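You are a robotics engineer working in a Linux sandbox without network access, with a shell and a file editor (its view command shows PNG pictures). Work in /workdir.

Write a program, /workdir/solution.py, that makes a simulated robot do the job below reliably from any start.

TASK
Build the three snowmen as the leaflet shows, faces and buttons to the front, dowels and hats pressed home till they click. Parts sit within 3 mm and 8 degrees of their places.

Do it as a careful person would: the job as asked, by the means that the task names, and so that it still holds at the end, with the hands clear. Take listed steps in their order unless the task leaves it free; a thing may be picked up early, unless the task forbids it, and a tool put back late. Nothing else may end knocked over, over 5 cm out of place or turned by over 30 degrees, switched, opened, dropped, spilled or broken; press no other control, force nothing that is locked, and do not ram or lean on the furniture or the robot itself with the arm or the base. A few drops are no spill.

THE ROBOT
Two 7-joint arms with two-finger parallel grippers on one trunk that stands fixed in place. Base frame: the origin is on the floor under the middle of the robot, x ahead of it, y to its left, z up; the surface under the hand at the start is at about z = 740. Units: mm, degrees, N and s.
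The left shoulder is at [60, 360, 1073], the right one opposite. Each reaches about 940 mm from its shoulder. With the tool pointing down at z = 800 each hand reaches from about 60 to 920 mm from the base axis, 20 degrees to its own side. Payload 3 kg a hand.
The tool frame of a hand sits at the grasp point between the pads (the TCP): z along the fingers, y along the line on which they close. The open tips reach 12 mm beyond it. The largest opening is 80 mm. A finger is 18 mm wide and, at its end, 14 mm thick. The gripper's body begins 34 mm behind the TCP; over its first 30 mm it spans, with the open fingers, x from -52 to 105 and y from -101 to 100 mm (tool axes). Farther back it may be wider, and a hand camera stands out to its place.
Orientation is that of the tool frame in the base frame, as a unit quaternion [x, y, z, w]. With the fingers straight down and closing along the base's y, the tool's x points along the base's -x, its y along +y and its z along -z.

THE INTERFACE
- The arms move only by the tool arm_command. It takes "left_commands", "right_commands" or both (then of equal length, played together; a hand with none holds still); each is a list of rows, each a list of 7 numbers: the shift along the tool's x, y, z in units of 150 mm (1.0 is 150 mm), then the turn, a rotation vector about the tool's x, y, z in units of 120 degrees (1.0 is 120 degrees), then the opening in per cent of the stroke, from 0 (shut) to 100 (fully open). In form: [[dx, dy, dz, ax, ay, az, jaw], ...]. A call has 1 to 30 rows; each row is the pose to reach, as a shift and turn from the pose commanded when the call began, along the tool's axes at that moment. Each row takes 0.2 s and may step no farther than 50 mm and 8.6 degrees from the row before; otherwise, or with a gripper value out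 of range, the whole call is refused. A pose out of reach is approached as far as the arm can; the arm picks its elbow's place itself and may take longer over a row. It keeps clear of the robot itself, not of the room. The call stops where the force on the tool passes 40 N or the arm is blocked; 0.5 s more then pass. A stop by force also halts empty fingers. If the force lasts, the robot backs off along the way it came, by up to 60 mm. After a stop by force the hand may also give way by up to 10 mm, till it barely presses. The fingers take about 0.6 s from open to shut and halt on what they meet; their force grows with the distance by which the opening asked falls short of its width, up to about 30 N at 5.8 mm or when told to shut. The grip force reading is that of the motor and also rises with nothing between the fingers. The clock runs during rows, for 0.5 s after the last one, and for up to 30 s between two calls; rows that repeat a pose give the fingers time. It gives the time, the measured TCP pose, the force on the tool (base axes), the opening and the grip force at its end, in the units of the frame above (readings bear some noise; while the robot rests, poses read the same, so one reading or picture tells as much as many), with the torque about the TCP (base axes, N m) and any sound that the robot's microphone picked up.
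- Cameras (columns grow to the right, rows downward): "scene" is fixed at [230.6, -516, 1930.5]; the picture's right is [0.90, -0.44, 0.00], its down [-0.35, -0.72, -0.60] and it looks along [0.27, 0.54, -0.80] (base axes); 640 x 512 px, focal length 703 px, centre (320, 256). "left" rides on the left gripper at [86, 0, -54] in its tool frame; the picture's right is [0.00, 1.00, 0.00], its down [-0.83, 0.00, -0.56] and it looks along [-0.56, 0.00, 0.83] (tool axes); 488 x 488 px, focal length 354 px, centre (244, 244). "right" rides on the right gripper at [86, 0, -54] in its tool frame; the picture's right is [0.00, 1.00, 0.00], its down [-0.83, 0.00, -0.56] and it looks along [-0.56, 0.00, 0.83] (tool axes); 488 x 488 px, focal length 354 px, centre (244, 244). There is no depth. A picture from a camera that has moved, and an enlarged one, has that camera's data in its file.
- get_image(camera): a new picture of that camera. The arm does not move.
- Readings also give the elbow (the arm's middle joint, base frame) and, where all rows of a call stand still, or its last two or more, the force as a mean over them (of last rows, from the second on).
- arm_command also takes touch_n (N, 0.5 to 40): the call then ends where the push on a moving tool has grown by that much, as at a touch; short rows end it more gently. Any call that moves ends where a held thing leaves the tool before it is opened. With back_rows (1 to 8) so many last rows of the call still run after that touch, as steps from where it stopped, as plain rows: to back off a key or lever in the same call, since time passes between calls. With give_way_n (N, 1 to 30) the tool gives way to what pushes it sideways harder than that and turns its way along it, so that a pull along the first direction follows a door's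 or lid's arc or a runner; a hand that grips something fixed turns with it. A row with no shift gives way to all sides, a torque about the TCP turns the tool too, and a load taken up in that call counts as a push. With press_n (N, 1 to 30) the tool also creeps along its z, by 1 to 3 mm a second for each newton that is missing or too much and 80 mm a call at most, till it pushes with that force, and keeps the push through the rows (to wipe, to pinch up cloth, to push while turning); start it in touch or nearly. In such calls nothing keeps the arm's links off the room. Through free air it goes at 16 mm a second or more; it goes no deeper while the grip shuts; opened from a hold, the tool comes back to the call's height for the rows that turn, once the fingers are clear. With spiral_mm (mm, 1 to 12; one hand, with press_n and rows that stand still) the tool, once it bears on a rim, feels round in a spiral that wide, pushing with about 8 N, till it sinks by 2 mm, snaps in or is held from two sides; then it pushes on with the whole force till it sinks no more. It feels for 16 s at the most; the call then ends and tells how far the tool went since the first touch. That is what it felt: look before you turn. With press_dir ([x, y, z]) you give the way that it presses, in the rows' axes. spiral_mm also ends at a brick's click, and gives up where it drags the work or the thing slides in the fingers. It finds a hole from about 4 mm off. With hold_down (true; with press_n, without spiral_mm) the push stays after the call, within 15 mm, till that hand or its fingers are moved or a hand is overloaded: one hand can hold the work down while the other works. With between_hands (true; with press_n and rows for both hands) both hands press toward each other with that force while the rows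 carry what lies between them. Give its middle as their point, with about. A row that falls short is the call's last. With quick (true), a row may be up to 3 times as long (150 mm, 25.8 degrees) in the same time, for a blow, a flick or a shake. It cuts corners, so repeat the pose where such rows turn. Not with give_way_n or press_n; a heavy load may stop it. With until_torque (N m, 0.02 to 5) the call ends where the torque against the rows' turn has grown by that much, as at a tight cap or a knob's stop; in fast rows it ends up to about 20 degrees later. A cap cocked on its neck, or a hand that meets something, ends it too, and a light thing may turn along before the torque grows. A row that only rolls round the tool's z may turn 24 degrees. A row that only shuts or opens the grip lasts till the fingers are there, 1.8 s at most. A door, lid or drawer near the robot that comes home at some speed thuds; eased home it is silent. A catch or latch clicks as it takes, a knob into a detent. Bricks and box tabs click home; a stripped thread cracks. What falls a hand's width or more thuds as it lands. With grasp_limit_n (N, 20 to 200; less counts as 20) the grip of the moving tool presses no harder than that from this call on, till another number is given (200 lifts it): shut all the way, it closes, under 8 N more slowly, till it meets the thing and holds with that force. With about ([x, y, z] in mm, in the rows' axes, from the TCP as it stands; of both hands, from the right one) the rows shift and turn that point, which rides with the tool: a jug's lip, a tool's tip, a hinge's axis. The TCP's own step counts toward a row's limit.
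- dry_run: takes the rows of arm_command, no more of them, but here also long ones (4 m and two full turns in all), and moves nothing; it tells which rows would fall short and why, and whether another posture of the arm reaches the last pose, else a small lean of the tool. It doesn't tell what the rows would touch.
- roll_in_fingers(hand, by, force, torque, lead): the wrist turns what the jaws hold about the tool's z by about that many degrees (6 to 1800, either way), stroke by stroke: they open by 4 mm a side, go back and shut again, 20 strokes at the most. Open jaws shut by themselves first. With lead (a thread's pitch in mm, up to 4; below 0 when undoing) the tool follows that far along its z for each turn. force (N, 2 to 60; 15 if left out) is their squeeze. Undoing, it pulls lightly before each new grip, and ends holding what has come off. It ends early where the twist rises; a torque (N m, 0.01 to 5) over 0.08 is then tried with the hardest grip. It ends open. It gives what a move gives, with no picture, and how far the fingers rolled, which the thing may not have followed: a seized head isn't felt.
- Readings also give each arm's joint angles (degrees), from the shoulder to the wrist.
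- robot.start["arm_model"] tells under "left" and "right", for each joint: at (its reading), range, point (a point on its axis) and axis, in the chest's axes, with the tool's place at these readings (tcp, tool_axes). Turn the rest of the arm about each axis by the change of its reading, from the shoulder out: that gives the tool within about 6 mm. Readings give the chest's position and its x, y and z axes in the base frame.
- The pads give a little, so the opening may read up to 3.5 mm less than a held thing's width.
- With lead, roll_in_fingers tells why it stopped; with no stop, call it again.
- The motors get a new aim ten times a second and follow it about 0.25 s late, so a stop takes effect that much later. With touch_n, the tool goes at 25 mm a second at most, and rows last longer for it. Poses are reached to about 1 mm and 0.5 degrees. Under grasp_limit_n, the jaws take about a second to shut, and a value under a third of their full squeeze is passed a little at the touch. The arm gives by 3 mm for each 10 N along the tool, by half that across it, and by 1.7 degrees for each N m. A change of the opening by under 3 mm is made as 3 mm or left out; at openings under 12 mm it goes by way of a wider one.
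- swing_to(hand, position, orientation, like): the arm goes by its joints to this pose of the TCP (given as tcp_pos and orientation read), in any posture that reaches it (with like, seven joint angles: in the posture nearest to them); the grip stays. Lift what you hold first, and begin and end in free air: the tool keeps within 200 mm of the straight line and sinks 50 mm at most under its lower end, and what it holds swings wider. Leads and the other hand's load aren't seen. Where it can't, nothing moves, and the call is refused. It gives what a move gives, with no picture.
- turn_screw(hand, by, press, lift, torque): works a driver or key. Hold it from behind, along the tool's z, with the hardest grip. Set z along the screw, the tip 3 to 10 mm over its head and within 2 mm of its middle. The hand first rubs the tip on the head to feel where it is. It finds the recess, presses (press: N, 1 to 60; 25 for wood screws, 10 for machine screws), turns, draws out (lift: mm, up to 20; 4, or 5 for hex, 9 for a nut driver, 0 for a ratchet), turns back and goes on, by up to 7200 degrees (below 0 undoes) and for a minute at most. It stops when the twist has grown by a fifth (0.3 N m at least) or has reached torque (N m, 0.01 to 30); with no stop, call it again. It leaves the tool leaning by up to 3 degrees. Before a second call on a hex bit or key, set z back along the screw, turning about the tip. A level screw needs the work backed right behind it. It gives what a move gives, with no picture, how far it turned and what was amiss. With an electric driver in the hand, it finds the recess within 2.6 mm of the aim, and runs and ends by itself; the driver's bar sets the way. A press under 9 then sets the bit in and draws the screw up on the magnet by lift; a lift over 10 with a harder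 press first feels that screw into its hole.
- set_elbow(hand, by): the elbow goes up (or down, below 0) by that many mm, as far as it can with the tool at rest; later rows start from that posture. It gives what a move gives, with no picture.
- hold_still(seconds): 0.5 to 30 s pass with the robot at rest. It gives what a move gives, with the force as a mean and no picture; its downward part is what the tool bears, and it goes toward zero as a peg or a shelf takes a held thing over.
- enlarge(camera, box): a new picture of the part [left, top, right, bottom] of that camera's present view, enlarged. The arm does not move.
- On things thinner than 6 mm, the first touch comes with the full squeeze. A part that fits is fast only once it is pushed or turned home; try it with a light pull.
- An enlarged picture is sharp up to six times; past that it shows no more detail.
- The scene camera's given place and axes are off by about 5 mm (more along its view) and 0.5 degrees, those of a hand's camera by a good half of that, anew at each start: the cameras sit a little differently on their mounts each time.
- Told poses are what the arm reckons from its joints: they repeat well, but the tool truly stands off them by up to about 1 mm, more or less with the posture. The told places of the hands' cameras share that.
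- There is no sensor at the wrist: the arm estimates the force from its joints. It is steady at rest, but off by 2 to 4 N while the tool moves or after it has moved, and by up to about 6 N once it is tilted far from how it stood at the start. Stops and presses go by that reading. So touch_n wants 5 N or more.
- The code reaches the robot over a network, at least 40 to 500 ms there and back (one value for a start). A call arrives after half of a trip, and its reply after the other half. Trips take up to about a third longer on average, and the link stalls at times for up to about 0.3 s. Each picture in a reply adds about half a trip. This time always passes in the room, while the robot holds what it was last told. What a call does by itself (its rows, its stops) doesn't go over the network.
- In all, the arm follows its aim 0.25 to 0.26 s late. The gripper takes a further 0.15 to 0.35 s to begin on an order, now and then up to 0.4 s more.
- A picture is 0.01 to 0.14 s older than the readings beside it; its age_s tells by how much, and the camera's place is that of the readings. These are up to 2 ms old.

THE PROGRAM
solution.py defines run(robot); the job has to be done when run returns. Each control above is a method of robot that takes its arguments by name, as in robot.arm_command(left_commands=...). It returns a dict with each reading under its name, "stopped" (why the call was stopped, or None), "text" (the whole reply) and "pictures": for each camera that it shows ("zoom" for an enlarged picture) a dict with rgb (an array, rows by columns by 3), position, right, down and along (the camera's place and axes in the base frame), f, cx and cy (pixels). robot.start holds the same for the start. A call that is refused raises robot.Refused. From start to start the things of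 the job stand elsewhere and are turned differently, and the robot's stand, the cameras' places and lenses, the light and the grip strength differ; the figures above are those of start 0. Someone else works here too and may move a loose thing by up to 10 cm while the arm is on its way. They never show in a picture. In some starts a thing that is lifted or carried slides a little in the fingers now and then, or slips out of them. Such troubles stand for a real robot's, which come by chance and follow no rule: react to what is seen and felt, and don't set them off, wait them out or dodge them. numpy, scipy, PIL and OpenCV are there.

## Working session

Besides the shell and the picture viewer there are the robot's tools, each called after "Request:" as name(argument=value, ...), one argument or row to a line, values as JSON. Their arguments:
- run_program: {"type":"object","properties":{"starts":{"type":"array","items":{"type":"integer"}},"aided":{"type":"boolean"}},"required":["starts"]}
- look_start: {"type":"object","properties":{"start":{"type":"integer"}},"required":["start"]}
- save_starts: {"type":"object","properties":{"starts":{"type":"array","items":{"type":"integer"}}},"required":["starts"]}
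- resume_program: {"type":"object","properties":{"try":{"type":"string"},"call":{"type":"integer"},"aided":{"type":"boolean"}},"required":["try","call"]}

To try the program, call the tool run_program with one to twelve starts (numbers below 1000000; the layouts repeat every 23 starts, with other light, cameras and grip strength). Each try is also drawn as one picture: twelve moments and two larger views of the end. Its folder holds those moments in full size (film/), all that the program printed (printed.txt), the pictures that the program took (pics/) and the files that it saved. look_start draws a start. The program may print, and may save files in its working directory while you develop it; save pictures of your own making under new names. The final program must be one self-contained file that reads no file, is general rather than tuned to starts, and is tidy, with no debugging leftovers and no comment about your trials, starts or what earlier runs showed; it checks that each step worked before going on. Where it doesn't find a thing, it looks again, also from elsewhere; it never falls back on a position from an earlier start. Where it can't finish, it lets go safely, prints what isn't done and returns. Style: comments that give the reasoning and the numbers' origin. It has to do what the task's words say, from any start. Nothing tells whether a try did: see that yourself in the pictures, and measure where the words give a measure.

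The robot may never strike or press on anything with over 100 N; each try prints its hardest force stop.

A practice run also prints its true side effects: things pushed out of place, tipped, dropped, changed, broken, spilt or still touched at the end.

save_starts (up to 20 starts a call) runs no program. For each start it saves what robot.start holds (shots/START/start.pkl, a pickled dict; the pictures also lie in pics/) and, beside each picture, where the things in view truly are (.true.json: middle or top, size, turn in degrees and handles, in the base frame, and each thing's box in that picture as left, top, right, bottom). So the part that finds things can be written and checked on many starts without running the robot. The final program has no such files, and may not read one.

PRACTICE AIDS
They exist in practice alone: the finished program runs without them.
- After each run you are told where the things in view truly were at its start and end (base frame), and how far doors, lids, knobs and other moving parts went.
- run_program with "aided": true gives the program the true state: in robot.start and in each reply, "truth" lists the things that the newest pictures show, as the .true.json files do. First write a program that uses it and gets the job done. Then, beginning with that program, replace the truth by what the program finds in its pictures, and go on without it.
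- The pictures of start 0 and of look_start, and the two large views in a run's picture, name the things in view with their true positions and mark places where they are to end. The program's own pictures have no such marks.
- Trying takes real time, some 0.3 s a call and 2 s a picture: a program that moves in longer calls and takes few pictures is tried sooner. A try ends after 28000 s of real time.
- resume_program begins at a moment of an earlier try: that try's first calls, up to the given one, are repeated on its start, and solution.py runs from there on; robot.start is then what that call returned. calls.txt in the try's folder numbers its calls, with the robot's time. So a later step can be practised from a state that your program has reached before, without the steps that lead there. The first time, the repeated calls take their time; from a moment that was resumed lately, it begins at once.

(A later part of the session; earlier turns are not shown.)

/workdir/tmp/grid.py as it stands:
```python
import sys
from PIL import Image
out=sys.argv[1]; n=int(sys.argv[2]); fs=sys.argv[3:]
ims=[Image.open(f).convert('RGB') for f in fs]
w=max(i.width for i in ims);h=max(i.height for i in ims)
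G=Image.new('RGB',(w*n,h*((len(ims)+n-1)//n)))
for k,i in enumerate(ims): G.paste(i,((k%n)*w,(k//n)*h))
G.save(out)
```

View /workdir/tmp/g.png

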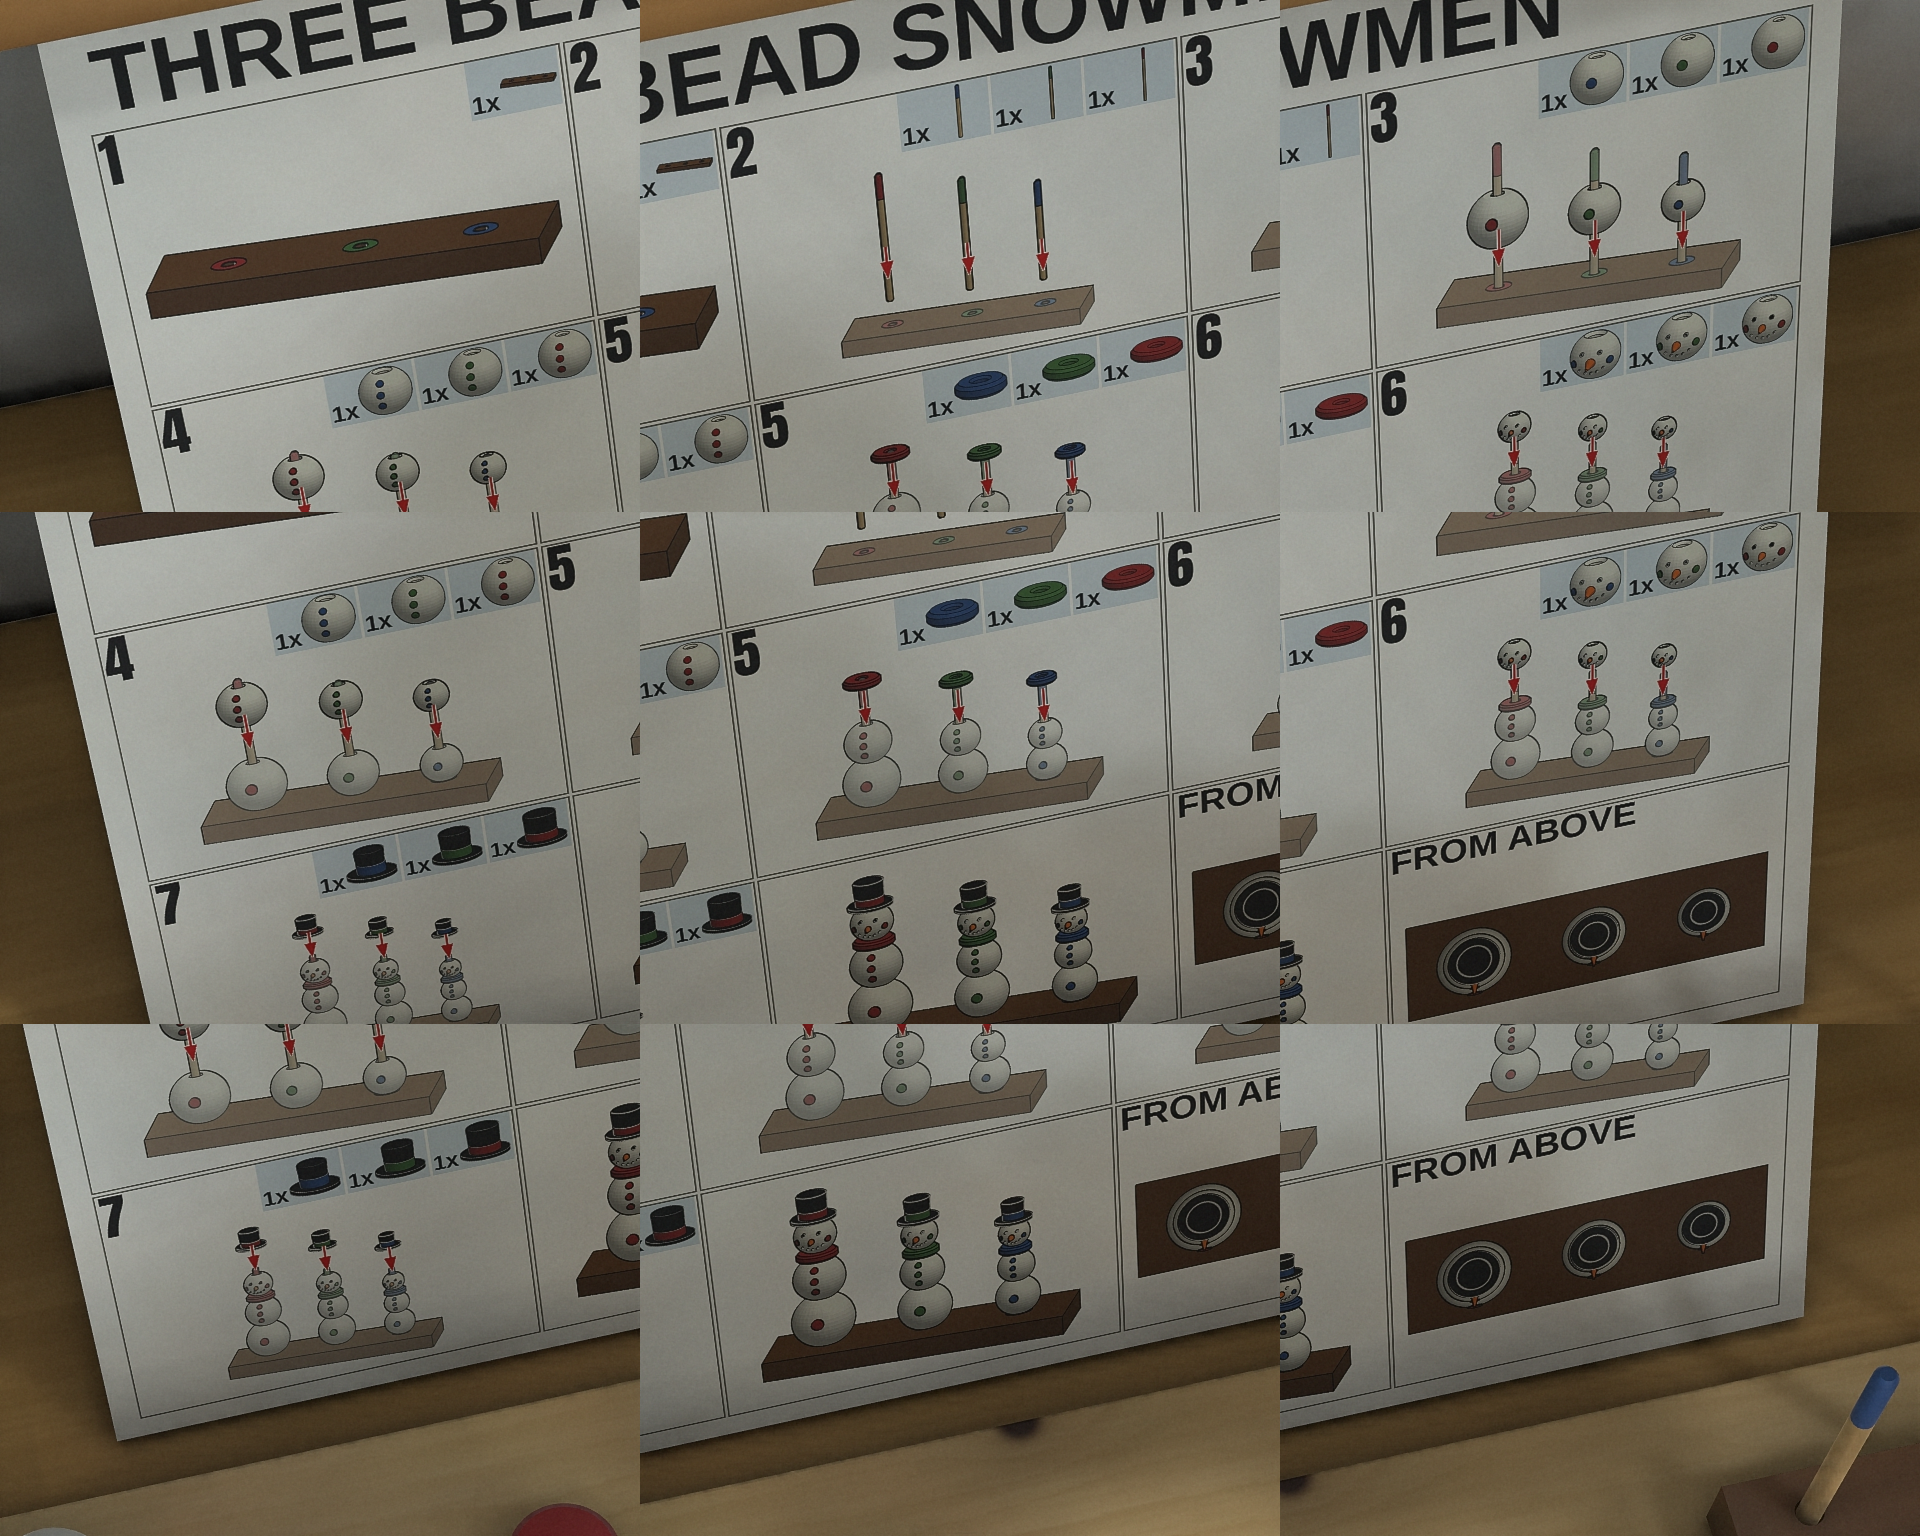

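View /workdir/tmp/g2.png

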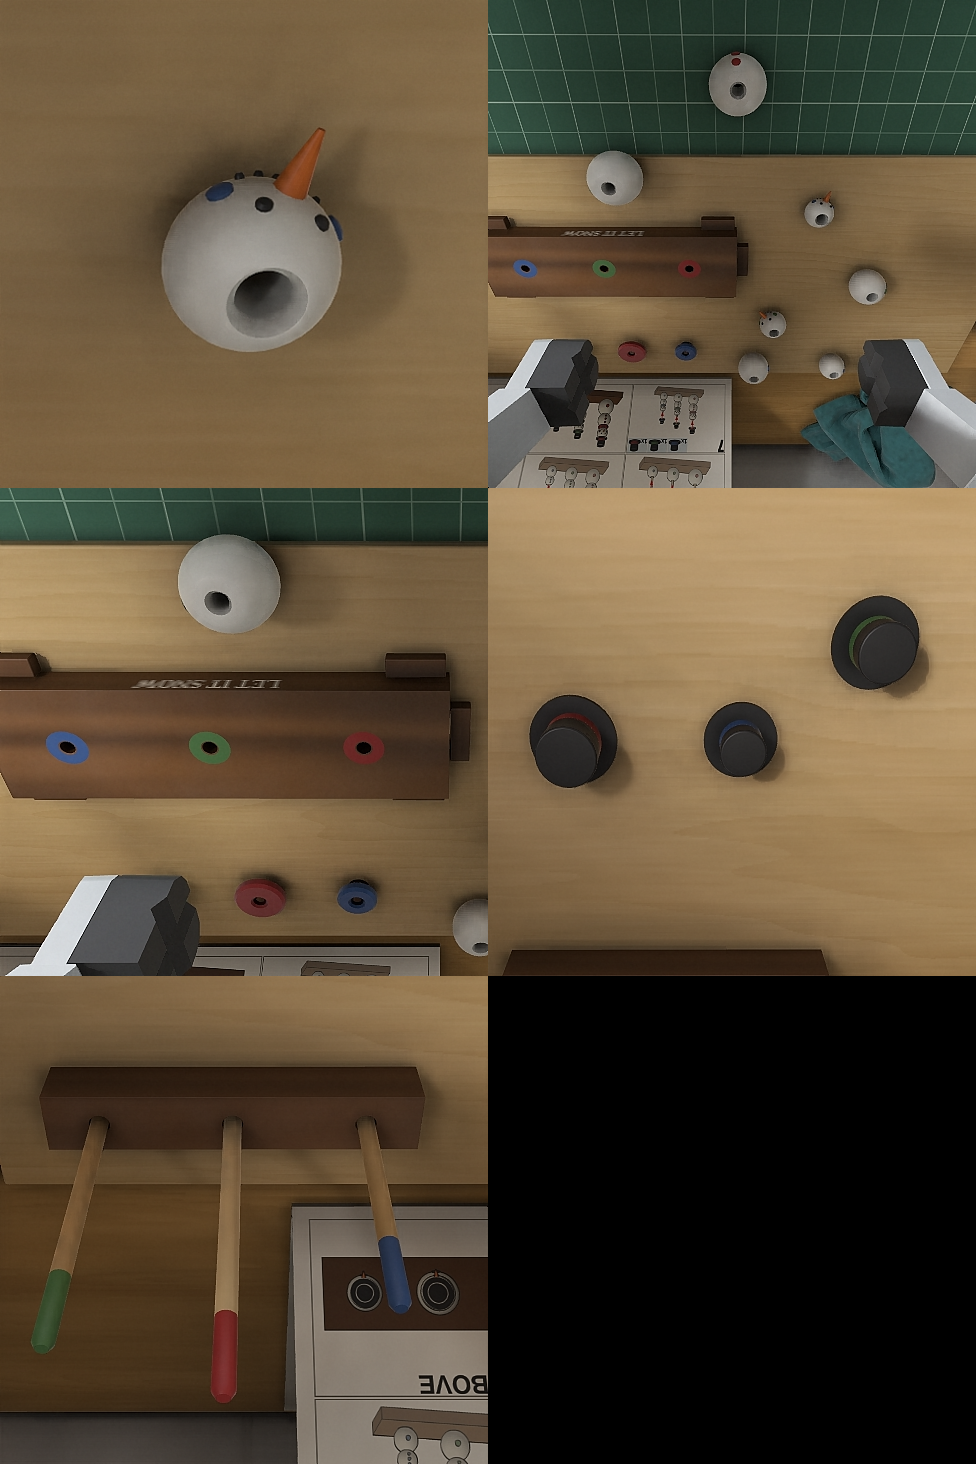

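```bash
mkdir -p /workdir/exp; cd /workdir; cat > exp/lib0.py <<'E'
import numpy as np, pickle
from scipy.spatial.transform import Rotation as Rot
def unit(v):
    v=np.asarray(v,float); return v/np.linalg.norm(v)
DOWN=np.diag([-1.,1,-1])
def ori(az=0,pitch=0,roll=0):
    # az: heading of the fingers' lean; pitch>0: fingers lean forward, camera on top  (camera side faces 'az')
    Z=Rot.from_euler('z',az,degrees=True).as_matrix()
    base=np.diag([1.,-1,-1])
    return Z@Rot.from_euler('x',roll,degrees=True).as_matrix()@Rot.from_euler('y',-pitch,degrees=True).as_matrix()@base
class Bot:
    def __init__(s,robot):
        s.r=robot; s.last=robot.start; s.jaw={'left':100,'right':100}; s.log=[]
    def pose(s,h):
        return np.array(s.last[h+'_tcp_pos'],float),Rot.from_quat(s.last[h+'_orientation']).as_matrix()
    def cmd(s,h,rows,**k):
        r=s.r.arm_command(**{h+'_commands':rows},**k); s.last=r
        if r['stopped']: print('STOP',r['stopped'])
        return r
    def move(s,h,p,R=None,step=40,turn=8,jaw=None,**k):
        if jaw is not None: s.jaw[h]=jaw
        while True:
            p0,R0=s.pose(h)
            R1=R0 if R is None else R
            d=R0.T@(np.asarray(p,float)-p0); w=Rot.from_matrix(R0.T@R1).as_rotvec(degrees=True)
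            n=int(max(1,np.ceil(np.linalg.norm(d)/step),np.ceil(np.linalg.norm(w)/turn)))
            rows=[[*(d*i/n/150),*(w*i/n/120),s.jaw[h]] for i in range(1,min(n,30)+1)]
            r=s.cmd(h,[[float(x) for x in row] for row in rows],**k)
            if n<=30 or r['stopped']: break
        p0,R0=s.pose(h)
        print(h,'t',r['t'],'err',np.round(p0-p,1),round(Rot.from_matrix(R0.T@R1).magnitude()*57.3,1),'q',r[h+'_joint angles'],'F',r[h+'_force'],'w',r[h+'_grip_width'],r[h+'_finger_force'])
        return r
    def pic(s,c,tag=''):
        p=s.r.get_image(camera=c)['pictures'][c]; s.keep(p,c,tag); return p
    def keep(s,p,c,tag):
        s.log.append(dict(p,cam=c,tag=tag,left=s.pose('left'),right_pose=s.pose('right'),width=(s.last['left_grip_width'],s.last['right_grip_width'])))
    def cam(s,h):
        p,R=s.pose(h)
        a=np.radians(34.2)
        return dict(position=p+R@[86,0,-54],right=R[:,1],down=R@[-np.cos(a),0,-np.sin(a)],along=R@[-np.sin(a),0,np.cos(a)],f=353.6,cx=244,cy=244)
    def zoom(s,h,P,rad,tag=''):
        c=s.cam(h); d=np.asarray(P)-c['position']; z=d@c['along']
        u=244+353.6*(d@c['right'])/z; v=244+353.6*(d@c['down'])/z; k=min(244,max(41,353.6*rad/z))
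        u=np.clip(u,k,488-k); v=np.clip(v,k,488-k)
        p=s.r.enlarge(camera=h,box=[int(u-k),int(v-k),int(u-k)+int(2*k),int(v-k)+int(2*k)])['pictures']['zoom']; s.keep(p,h,tag); return p
    def save(s):
        pickle.dump(s.log,open('log.pkl','wb'))
E
cat > exp/e1.py <<'E'
def run(robot):
    b=Bot(robot)
    b.move('left',[450,300,980],DOWN)
    b.move('right',[450,-100,1000],DOWN)
    R=np.array([[0,-0.562,-0.827],[-1,0,0],[0,0.827,-0.562]]).T
    R[:,1]=np.cross(R[:,2],R[:,0])
    b.move('right',[450,0,1080],Rot.from_matrix(R).as_matrix())
    for yaw in (0,45,90,180):
        b.move('left',[450,300,980],Rot.from_euler('z',-yaw+0.1*(yaw>0),degrees=True).as_matrix()@DOWN)
        b.pic('right'); b.zoom('right',[450,300,1040],125)
    b.move('left',[450,300,980],jaw=0);b.move('left',[450,300,980],jaw=0)
    b.zoom('right',[450,300,1000],45)
    b.move('left',[450,300,980],Rot.from_euler('z',-90,degrees=True).as_matrix()@DOWN,jaw=50)
    b.zoom('right',[450,300,1000],55)
    b.move('left',[450,300,1030],ori(-90,80),jaw=50)
    b.zoom('right',[450,300,1060],125)
    b.pic('left')
    b.save()
E
cat exp/lib0.py exp/e1.py > solution.py
```

```text
(no output)
```

Request:
run_program(
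  starts=[3],
)

```text
start 3: the program ran to its end; ended at 30 s after 23 calls; force stops 0; side effects: none; picture: runs/005_start3/film.png
truly, at the start (base frame, mm): red buttoned ball middle [770.0, 456.0, 774.0], turned -77.0 degrees; red buttoned belly middle [422.0, 260.0, 760.0], turned -85.0 degrees; red scarf ring middle [745.0, 126.0, 760.0], turned -90.0 degrees; red cheeked head middle [711.0, 594.0, 756.0], turned 159.0 degrees; green buttoned ball middle [497.0, 152.0, 770.0], turned 23.0 degrees; green buttoned belly middle [627.0, 406.0, 766.0], turned -168.0 degrees; green scarf ring middle [745.0, 56.0, 760.0], turned -90.0 degrees; green cheeked head middle [686.0, 302.0, 763.0], turned -50.0 degrees; blue buttoned ball middle [769.0, 285.0, 767.0], turned -172.0 degrees; blue buttoned belly middle [769.0, 390.0, 764.0], turned -168.0 degrees; blue scarf ring middle [745.0, 196.0, 760.0], turned -90.0 degrees; blue cheeked head middle [532.0, 343.0, 761.0], turned -109.0 degrees; red tipped dowel middle [745.0, -194.0, 830.0], turned -90.0 degrees; red banded hat middle [615.0, -234.0, 762.0], turned -90.0 degrees; green tipped dowel middle [745.0, -254.0, 822.0], turned -90.0 degrees; green banded hat middle [575.0, -105.0, 761.0], turned 140.0 degrees
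truly, at the end (base frame, mm): red buttoned ball middle [770.0, 456.0, 774.0], turned -77.0 degrees; red buttoned belly middle [422.0, 260.0, 760.0], turned -85.0 degrees; red scarf ring middle [745.0, 126.0, 760.0], turned -90.0 degrees; red cheeked head middle [711.0, 594.0, 756.0], turned 159.0 degrees; green buttoned ball middle [497.0, 152.0, 770.0], turned 23.0 degrees; green buttoned belly middle [627.0, 406.0, 766.0], turned -168.0 degrees; green scarf ring middle [745.0, 56.0, 760.0], turned -90.0 degrees; green cheeked head middle [686.0, 302.0, 763.0], turned -50.0 degrees; blue buttoned ball middle [769.0, 285.0, 767.0], turned -172.0 degrees; blue buttoned belly middle [769.0, 390.0, 764.0], turned -168.0 degrees; blue scarf ring middle [745.0, 196.0, 760.0], turned -90.0 degrees; blue cheeked head middle [532.0, 343.0, 761.0], turned -109.0 degrees; red tipped dowel middle [745.0, -194.0, 830.0], turned -90.0 degrees; red banded hat middle [615.0, -234.0, 762.0], turned -90.0 degrees; green tipped dowel middle [745.0, -254.0, 822.0], turned -90.0 degrees; green banded hat middle [575.0, -105.0, 761.0], turned 140.0 degrees
left t 1.1 err [ 0.4 -0.3 -0.1] 0.2 q [5.4, -18.8, 3.5, 153.5, 1.8, 45.3, 7.3] F [-0.3, 0.2, 1.9] w 79.9 0.0
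right t 2.9 err [-0.6  0.2 -0.2] 0.3 q [20.0, -8.5, 13.7, 139.4, 2.5, 48.7, 32.0] F [-1.0, -0.7, -1.1] w 79.9 0.1
right t 6.3 err [ 0.4 -0.1  0.7] 0.3 q [52.1, -11.6, -17.3, 139.7, 74.9, 41.8, -111.5] F [-0.9, -0.4, 0.8] w 79.9 0.0
left t 7.4 err [ 0.3 -0.2  0. ] 0.1 q [5.3, -18.8, 3.6, 153.5, 1.7, 45.4, 7.5] F [-1.3, 1.4, 1.9] w 79.9 0.1
left t 10.4 err [-0.6  0.2  0.1] 0.4 q [11.8, -19.2, -3.1, 154.0, -1.8, 44.9, -34.8] F [0.1, 1.2, 3.0] w 79.9 0.1
left t 13.4 err [-0.2  0.2  0.1] 0.3 q [18.7, -19.2, -10.4, 153.7, -4.2, 45.3, -78.1] F [-1.1, 0.3, 2.9] w 79.9 0.0
left t 17.6 err [ 0.3 -0.2 -0.3] 0.4 q [32.3, -20.3, -24.3, 153.2, -11.2, 46.3, -162.8] F [-1.1, 0.7, 1.7] w 79.9 0.0
left t 20.3 err [ 0.3 -0.1 -0.3] 0.3 q [32.3, -20.3, -24.2, 153.2, -11.2, 46.3, -162.6] F [-1.2, 0.8, 1.8] w 0.0 17.1
left t 21.3 err [-0.3  0.   0.4] 0.0 q [32.2, -20.5, -24.2, 153.3, -11.3, 46.4, -162.5] F [-1.5, 0.2, 2.5] w 0.0 17.6
left t 25.1 err [ 0.   0.4 -0.4] 0.2 q [18.2, -19.1, -9.8, 153.6, -4.6, 45.3, -77.9] F [-0.4, 0.8, 2.2] w 39.9 0.1
STOP stopped in row 10 (left hand): the arm was blocked (forearm on something outside); the commanded pose is now the measured one
left t 28.4 err [  0.5   0.  -31.9] 115.1 q [32.6, -29.5, -42.0, 173.7, -38.0, -6.0, -114.4] F [-1.9, 0.4, 3.8] w 39.9 0.0
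```

```bash
cd /workdir; ls runs/005_start3 runs/005_start3/pics runs/005_start3/film| tr '\n' ' '; python3 tmp/grid.py tmp/g.png 4 runs/005_start3/pics/*zoom.png runs/005_start3/pics/00[1-9]_right.png
```

```text
runs/005_start3: calls.txt film film.png log.pkl pics printed.txt solution.py  runs/005_start3/film: 00_0s.png 01_0s.png 02_6s.png 03_6s.png 04_13s.png 05_13s.png 06_18s.png 07_18s.png 08_25s.png 09_25s.png 10_30s.png 11_30s.png  runs/005_start3/pics: 000_left.json 000_left.png 000_right.json 000_right.png 000_scene.json 000_scene.png 006_right.json 006_right.png 007_zoom.json 007_zoom.png 009_right.json 009_right.png 010_zoom.json 010_zoom.png 013_right.json 013_right.png 014_zoom.json 014_zoom.png 016_right.json 016_right.png 017_zoom.json 017_zoom.png 021_zoom.json 021_zoom.png 024_zoom.json 024_zoom.png 026_zoom.json 026_zoom.png 027_left.json 027_left.png 
```

View /workdir/tmp/g.png

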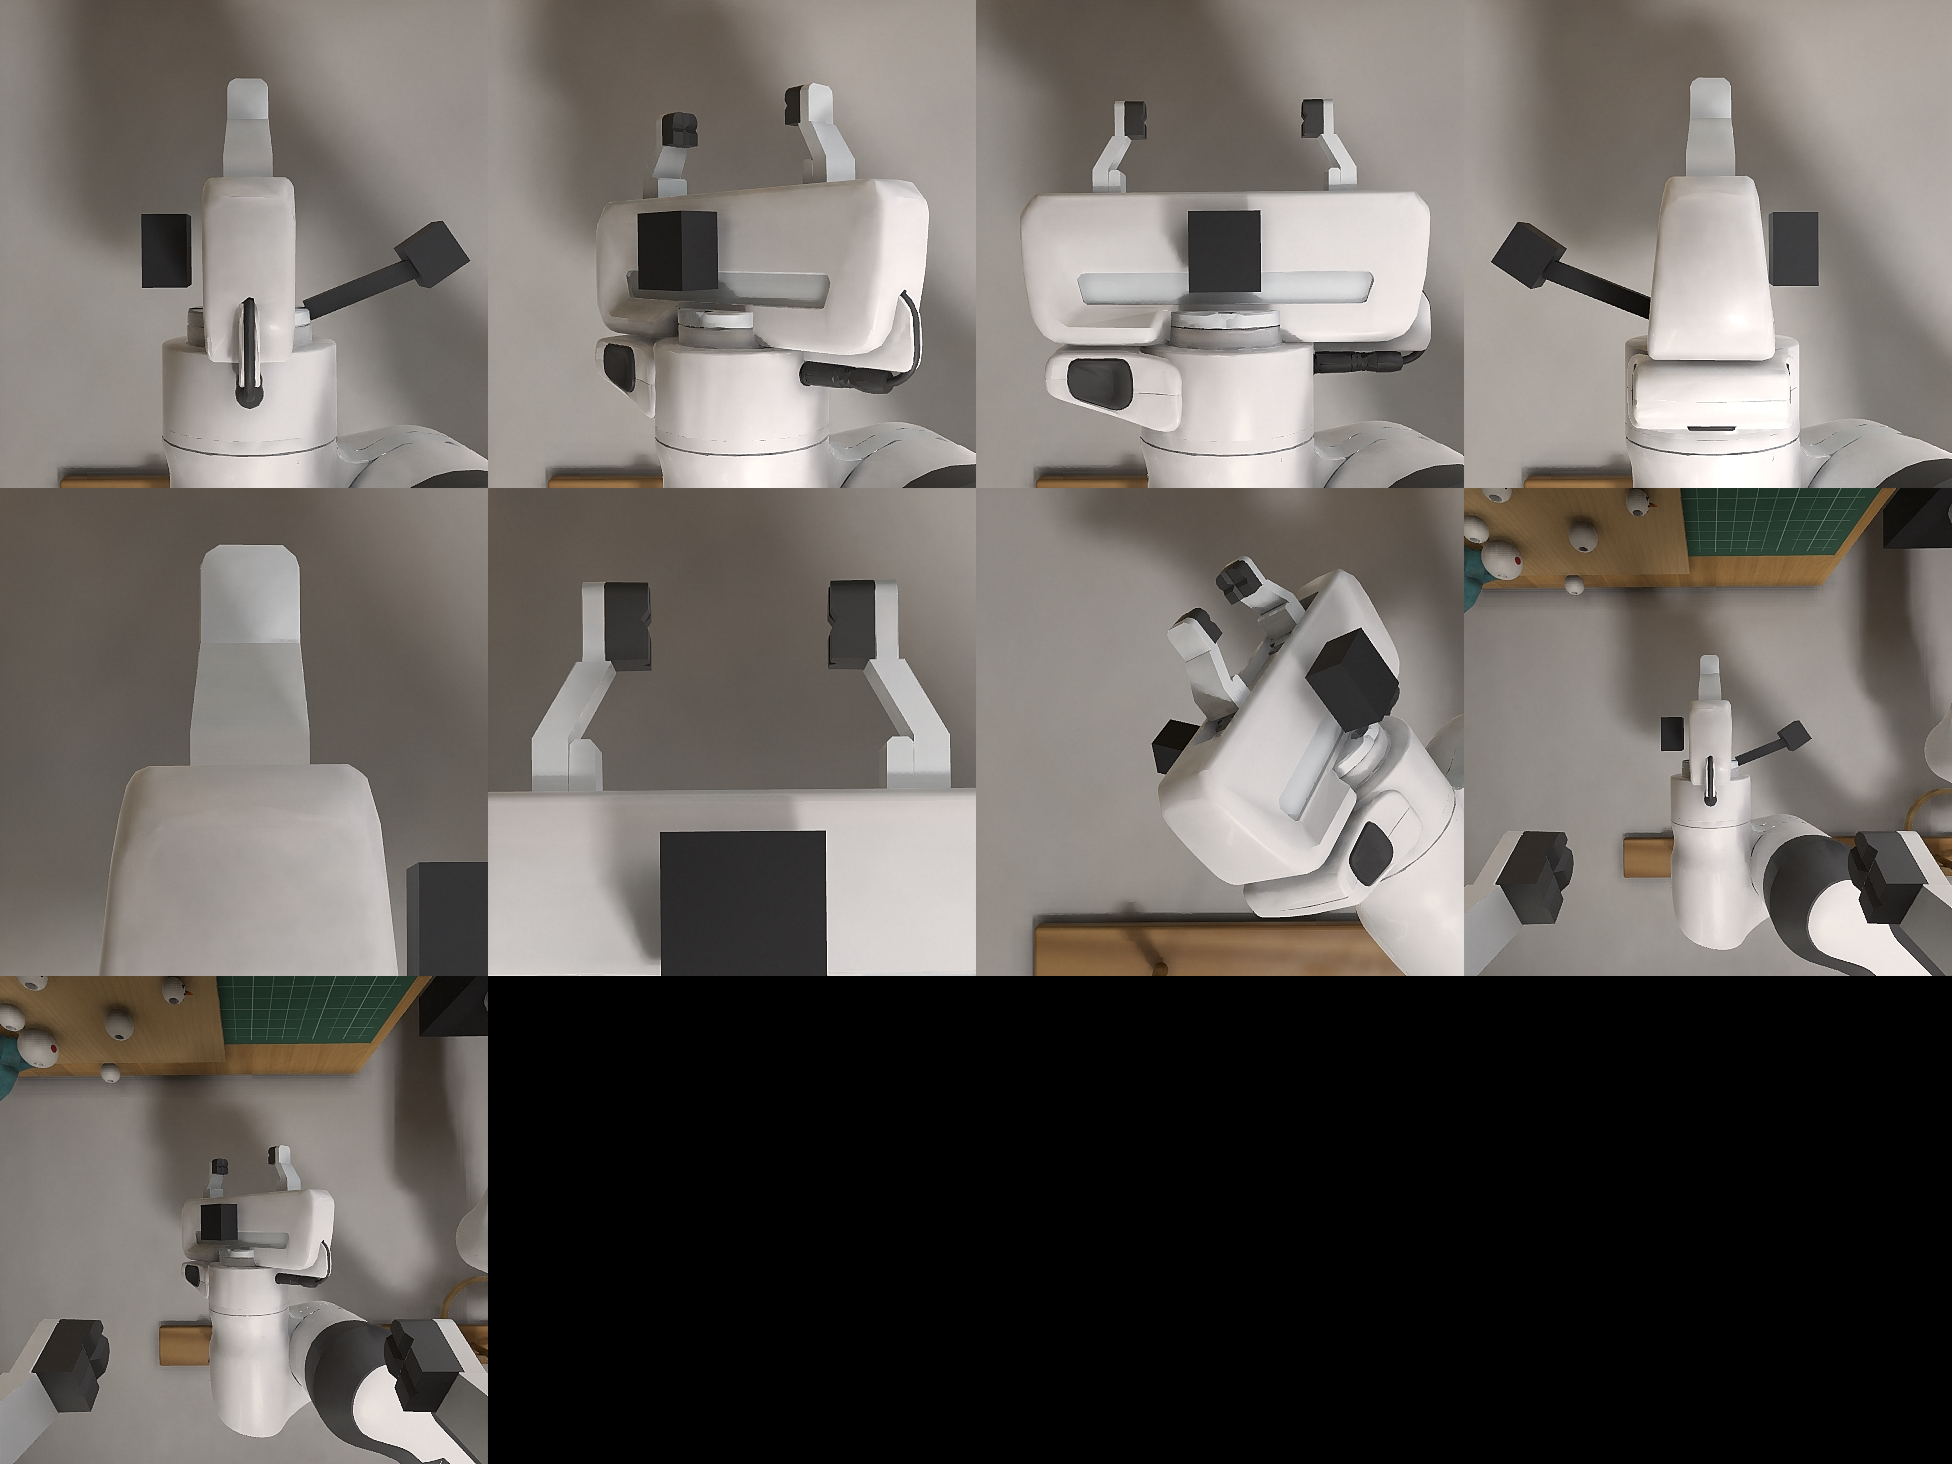

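View /workdir/runs/005_start3/film.png

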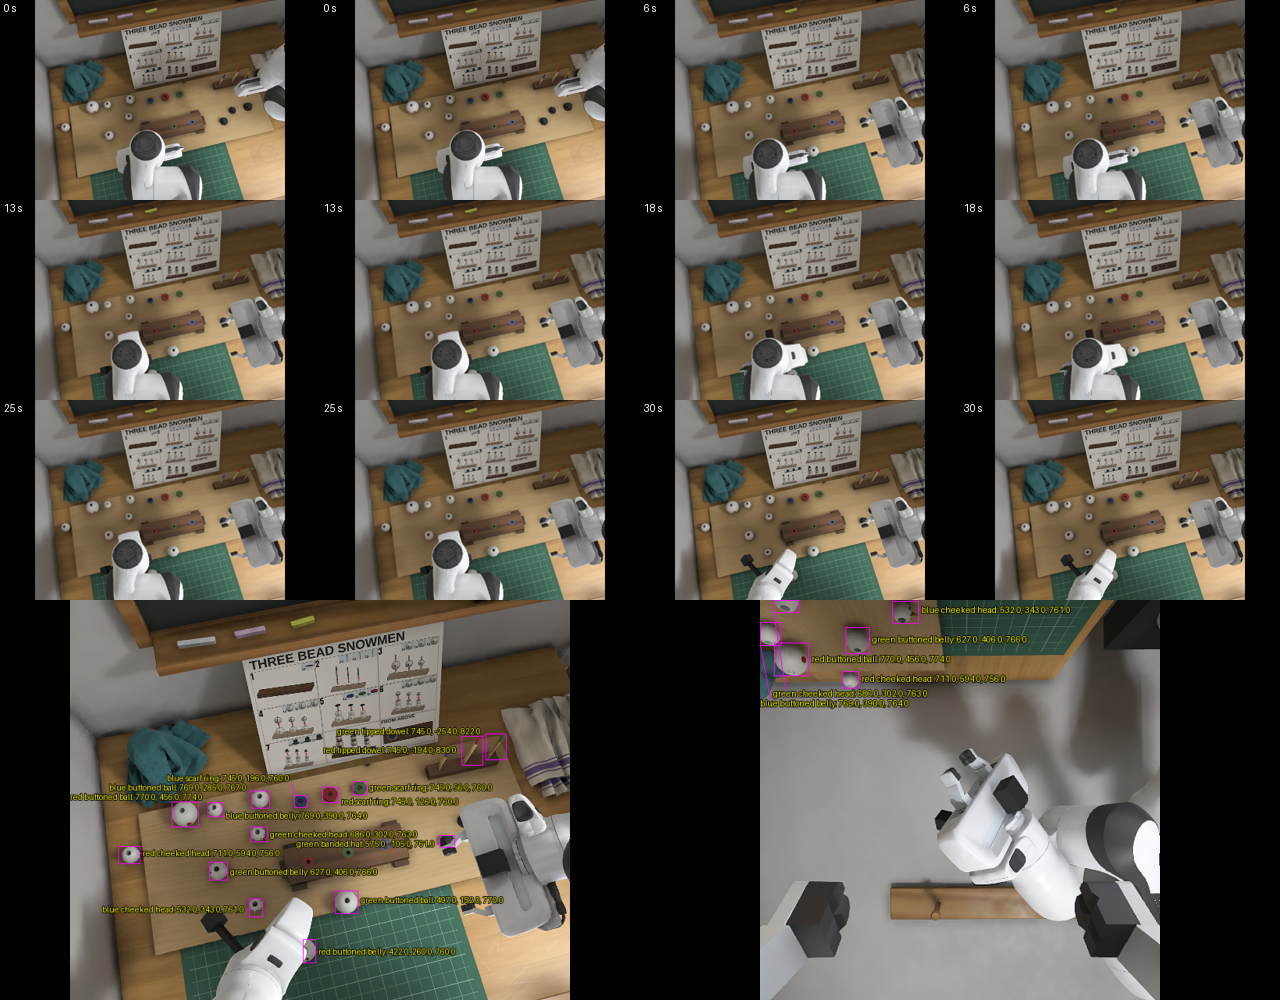

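```bash
cd /workdir; cat > tmp/meas.py <<'E'
import pickle,numpy as np
L=pickle.load(open('runs/005_start3/log.pkl','rb'))
Z=[l for l in L if l['f']!=353.6]
def bp(l,u,v,axis,val):
    p,R=l['left']
    d=l['along']+l['right']*(u-l['cx'])/l['f']+l['down']*(v-l['cy'])/l['f']
    o=R.T@(l['position']-p); d=R.T@d
    return np.round(o+d*(val-o[axis])/d[axis],1)
l=Z[0]
for n,(u,v),y in [('box',(141,214),-15),('box',(191,214),-15),('box',(141,287),-15),('cam',(395,248),-12),('cam',(432,221),-12),('cam',(443,221),0),('cam',(470,260),0),('cam',(431,288),-12),('stalk',(402,260),0),('stalk',(415,277),0),('stalk',(303,301),0),('stalk',(312,319),0),('flange',(188,309),0),('l7',(162,340),0),('l7',(337,340),0),('body',(203,185),-100),('body',(294,185),-100),('body',(205,360),-100),('cable',(250,408),-85),('l6',(337,432),0),('l6',(420,422),0)]:
    print(n,bp(l,u,v,1,y))
l=Z[2]
for n,(u,v),x in [('body',(1030-976,195),-20),('body',(1420-976,193),-20),('body',(1020-976,230),-20),('body',(1430-976,230),-20),('body',(1040-976,340),-20),('body',(1410-976,340),-20),('box',(1188-976,210),-52),('box',(1260-976,291),-52),('pilot',(1046-976,350),-35),('pilot',(1046-976,400),-35),('pilot',(1180-976,430),-35),('cable',(1430-976,345),0),('cable',(1400-976,372),0)]:
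    print(n,bp(l,u,v,0,x))
l=Z[5]
for n,(u,v) in [('tip',(583-488,582-488)),('tip',(650-488,582-488)),('pad',(651-488,670-488)),('knee',(583-488,660-488)),('out',(532-488,740-488)),('in',(602-488,745-488)),('in',(570-488,738-488)),('palm',(602-488,790-488)),('tip',(829-488,582-488))]:
    print(n,bp(l,u,v,0,-9))
l=Z[4]
for n,(u,v),y in [('tip',(201,562-488),14),('tip',(220,545-488),14),('tip',(300,562-488),14),('root',(190,765-488),26),('root',(310,765-488),26),('palm',(135,768-488),98),('palm',(355,765-488),98),('side',(118,820-488),98),('side',(382,820-488),98)]:
    print(n,bp(l,u,v,1,y))
l=Z[3]
for n,(u,v),y in [('body',(1648-1464,355),95),('body',(1775-1464,355),95),('pilot',(1630-1464,365),85),('pilot',(1790-1464,420),85)]:
    print(n,bp(l,u,v,1,y))
from scipy.spatial.transform import Rotation as Rot
s=pickle.load(open('shots/3/start.pkl','rb'))
m=s['arm_model']['left']
def fk(q):
    R=np.eye(3);t=np.zeros(3);P=[]
    for i in range(7):
        p=np.array(m['point'][i]);P.append(R@p+t+[0,0,1073])
        Q=Rot.from_rotvec(np.array(m['axis'][i])*np.radians(q[i]-m['at'][i])).as_matrix()
        t=R@(p-Q@p)+t;R=R@Q
    return np.round(P),R@m['tcp']+t+[0,0,1073],R@np.array(m['tool_axes']).T
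print(fk([32.6, -29.5, -42.0, 173.7, -38.0, -6.0, -114.4]))
print(fk([0,0,0,0,0,0,0]))
print(fk([0,0,0,90,0,90,0]))
E
python3 tmp/meas.py
```

```text
box [-52.2 -15.  -43.6]
box [-27.7 -15.  -43.7]
box [-52.3 -15.  -79.4]
cam [ 72.7 -12.  -60.7]
cam [ 91.  -12.  -47.4]
cam [ 99.5   0.  -47.1]
cam [113.2   0.  -66.9]
cam [ 90.4 -12.  -80.5]
stalk [ 78.6   0.  -66.8]
stalk [ 85.2   0.  -75.5]
stalk [ 28.2   0.  -87.5]
stalk [ 32.7   0.  -96.7]
flange [-30.4   0.  -91.4]
l7 [ -43.7    0.  -107.2]
l7 [  45.4    0.  -107.4]
body [ -17.  -100.   -36.2]
body [  17.6 -100.   -36.3]
body [ -16.4 -100.  -102.6]
cable [   0.7  -85.  -124. ]
l6 [  45.2    0.  -154.3]
l6 [  87.5    0.  -149.3]
body [-20.   94.3 -34. ]
body [-20.  -94.5 -34.1]
body [-20.   99.2 -50.9]
body [-20.  -99.3 -52. ]
body [ -20.    89.9 -104.4]
body [ -20.   -89.4 -105.2]
box [-52.   16.2 -43. ]
box [-52.  -15.5 -79. ]
pilot [ -35.    83.5 -107.1]
pilot [ -35.    83.7 -130.5]
pilot [ -35.    21.3 -144.7]
cable [   0.  -104.4 -110.4]
cable [   0.   -89.  -124.1]
tip [-9.  34.3 13.2]
tip [-9.  19.7 13.1]
pad [-9.  19.6 -6. ]
knee [-9.  34.4 -3.8]
out [ -9.   45.6 -21.2]
in [ -9.   30.3 -22.3]
in [ -9.   37.3 -20.8]
palm [ -9.   30.4 -32.2]
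tip [ -9.  -19.3  12.9]
tip [ 8.8 14.  11.2]
tip [ 5.4 14.  14.2]
tip [-9.  14.  11.2]
root [ 10.4  26.  -26.4]
root [-10.6  26.  -26.4]
palm [ 15.7  98.  -33. ]
palm [-15.1  98.  -32.6]
side [ 18.1  98.  -40.3]
side [-18.8  98.  -40.3]
body [  24.4   95.  -101.5]
body [ -24.6   95.  -101.5]
pilot [  32.4   85.  -107. ]
pilot [ -31.5   85.  -128.8]
(array([[  60.,  360., 1073.],
       [  60.,  360., 1073.],
       [ -71.,  444., 1348.],
       [   4.,  462., 1378.],
       [ 271.,  389., 1099.],
       [ 271.,  389., 1099.],
       [ 392.,  328., 1075.]]), array([450.73694096, 300.03732711, 998.57719743]), array([[ 0.6917465 ,  0.42347368,  0.5849435 ],
       [ 0.66199074, -0.69551625, -0.279335  ],
       [ 0.28854638,  0.58045475, -0.76145704]]))
(array([[  60.,  360., 1073.],
       [  60.,  360., 1073.],
       [  60.,  360., 1389.],
       [ 143.,  360., 1389.],
       [  60.,  360., 1773.],
       [  60.,  360., 1773.],
       [ -28.,  360., 1880.]]), array([ -27.82531395,  359.98013787, 1980.01149532]), array([[ 1.00000196e+00,  9.45454351e-05,  2.03881919e-04],
       [-9.52964014e-05,  1.00000025e+00, -4.62032244e-05],
       [-2.04126341e-04,  4.50438761e-05,  1.00000186e+00]]))
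(array([[  60.,  360., 1073.],
       [  60.,  360., 1073.],
       [  60.,  360., 1389.],
       [ 143.,  360., 1389.],
       [ 527.,  360., 1471.],
       [ 527.,  360., 1471.],
       [ 614.,  360., 1364.]]), array([ 614.41300365,  359.95843197, 1264.38532229]), array([[-1.00000198e+00,  1.48159928e-05, -1.11659666e-04],
       [ 1.40470262e-05,  1.00000026e+00,  7.92211954e-05],
       [ 1.11900790e-04,  8.03594106e-05, -1.00000188e+00]]))
```

```bash
cd /workdir; cat >> exp/lib0.py <<'E'
def look_pose(P,az,elev,dist):
    # tool pose whose camera looks at P from 'dist' away, heading az, pitched down by elev; camera side low (towards -heading)
    R=Rot.from_euler('z',az,degrees=True).as_matrix()@Rot.from_euler('y',-(55.8-elev),degrees=True).as_matrix()@DOWN
    al=R@[-0.562,0,0.827]
    return np.asarray(P)-al*dist-R@[86,0,-54],R
E
cat > exp/e2.py <<'E'
def run(robot):
    b=Bot(robot)
    T={t['name']:t for t in robot.start['truth']}
    b.move('right',[450,-350,1050],DOWN)
    b.move('left',[560,250,1050],DOWN)
    for P,az,el,d in [([500,700,1200],90,0,600),([300,700,1200],110,-5,650),([900,300,1000],0,10,450),([900,600,900],45,20,500)]:
        p,R=look_pose(P,az,el,d)
        print(robot.dry_run(left_commands=[[*(b.pose('left')[1].T@(p-b.pose('left')[0])/150),*(Rot.from_matrix(b.pose('left')[1].T@R).as_rotvec(degrees=True)/120),100]])['text'])
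    b.move('left',[560,200,1050],ori(180,0))
    b.move('left',*look_pose([560,700,1100],90,5,650)); b.pic('left','room')
    b.move('left',*look_pose([700,700,1100],80,5,650)); b.pic('left','room')
    b.move('left',[560,200,1050],DOWN)
    b.move('left',*look_pose([1000,300,950],0,15,500)); b.pic('left','room')
    b.move('left',*look_pose([1000,50,900],0,25,500)); b.pic('left','room')
    b.move('left',[560,300,1000],DOWN)
    for n,t in T.items():
        if any(k in n for k in ('ball','belly','head')):
            c=np.array(t['centre']); az=(t['yaw']+90+180)%360-180
            if abs(az)>100 or t['tilt']>1: az=0
            if c[0]>780: az=np.clip(az,-30,30)
            if c[1]>520: az=np.clip(az,-10,60)
            b.move('left',*look_pose(c,az,48,230)); b.zoom('left',c,36,n)
    b.save()
E
cat exp/lib0.py exp/e2.py > solution.py
```

```text
(no output)
```

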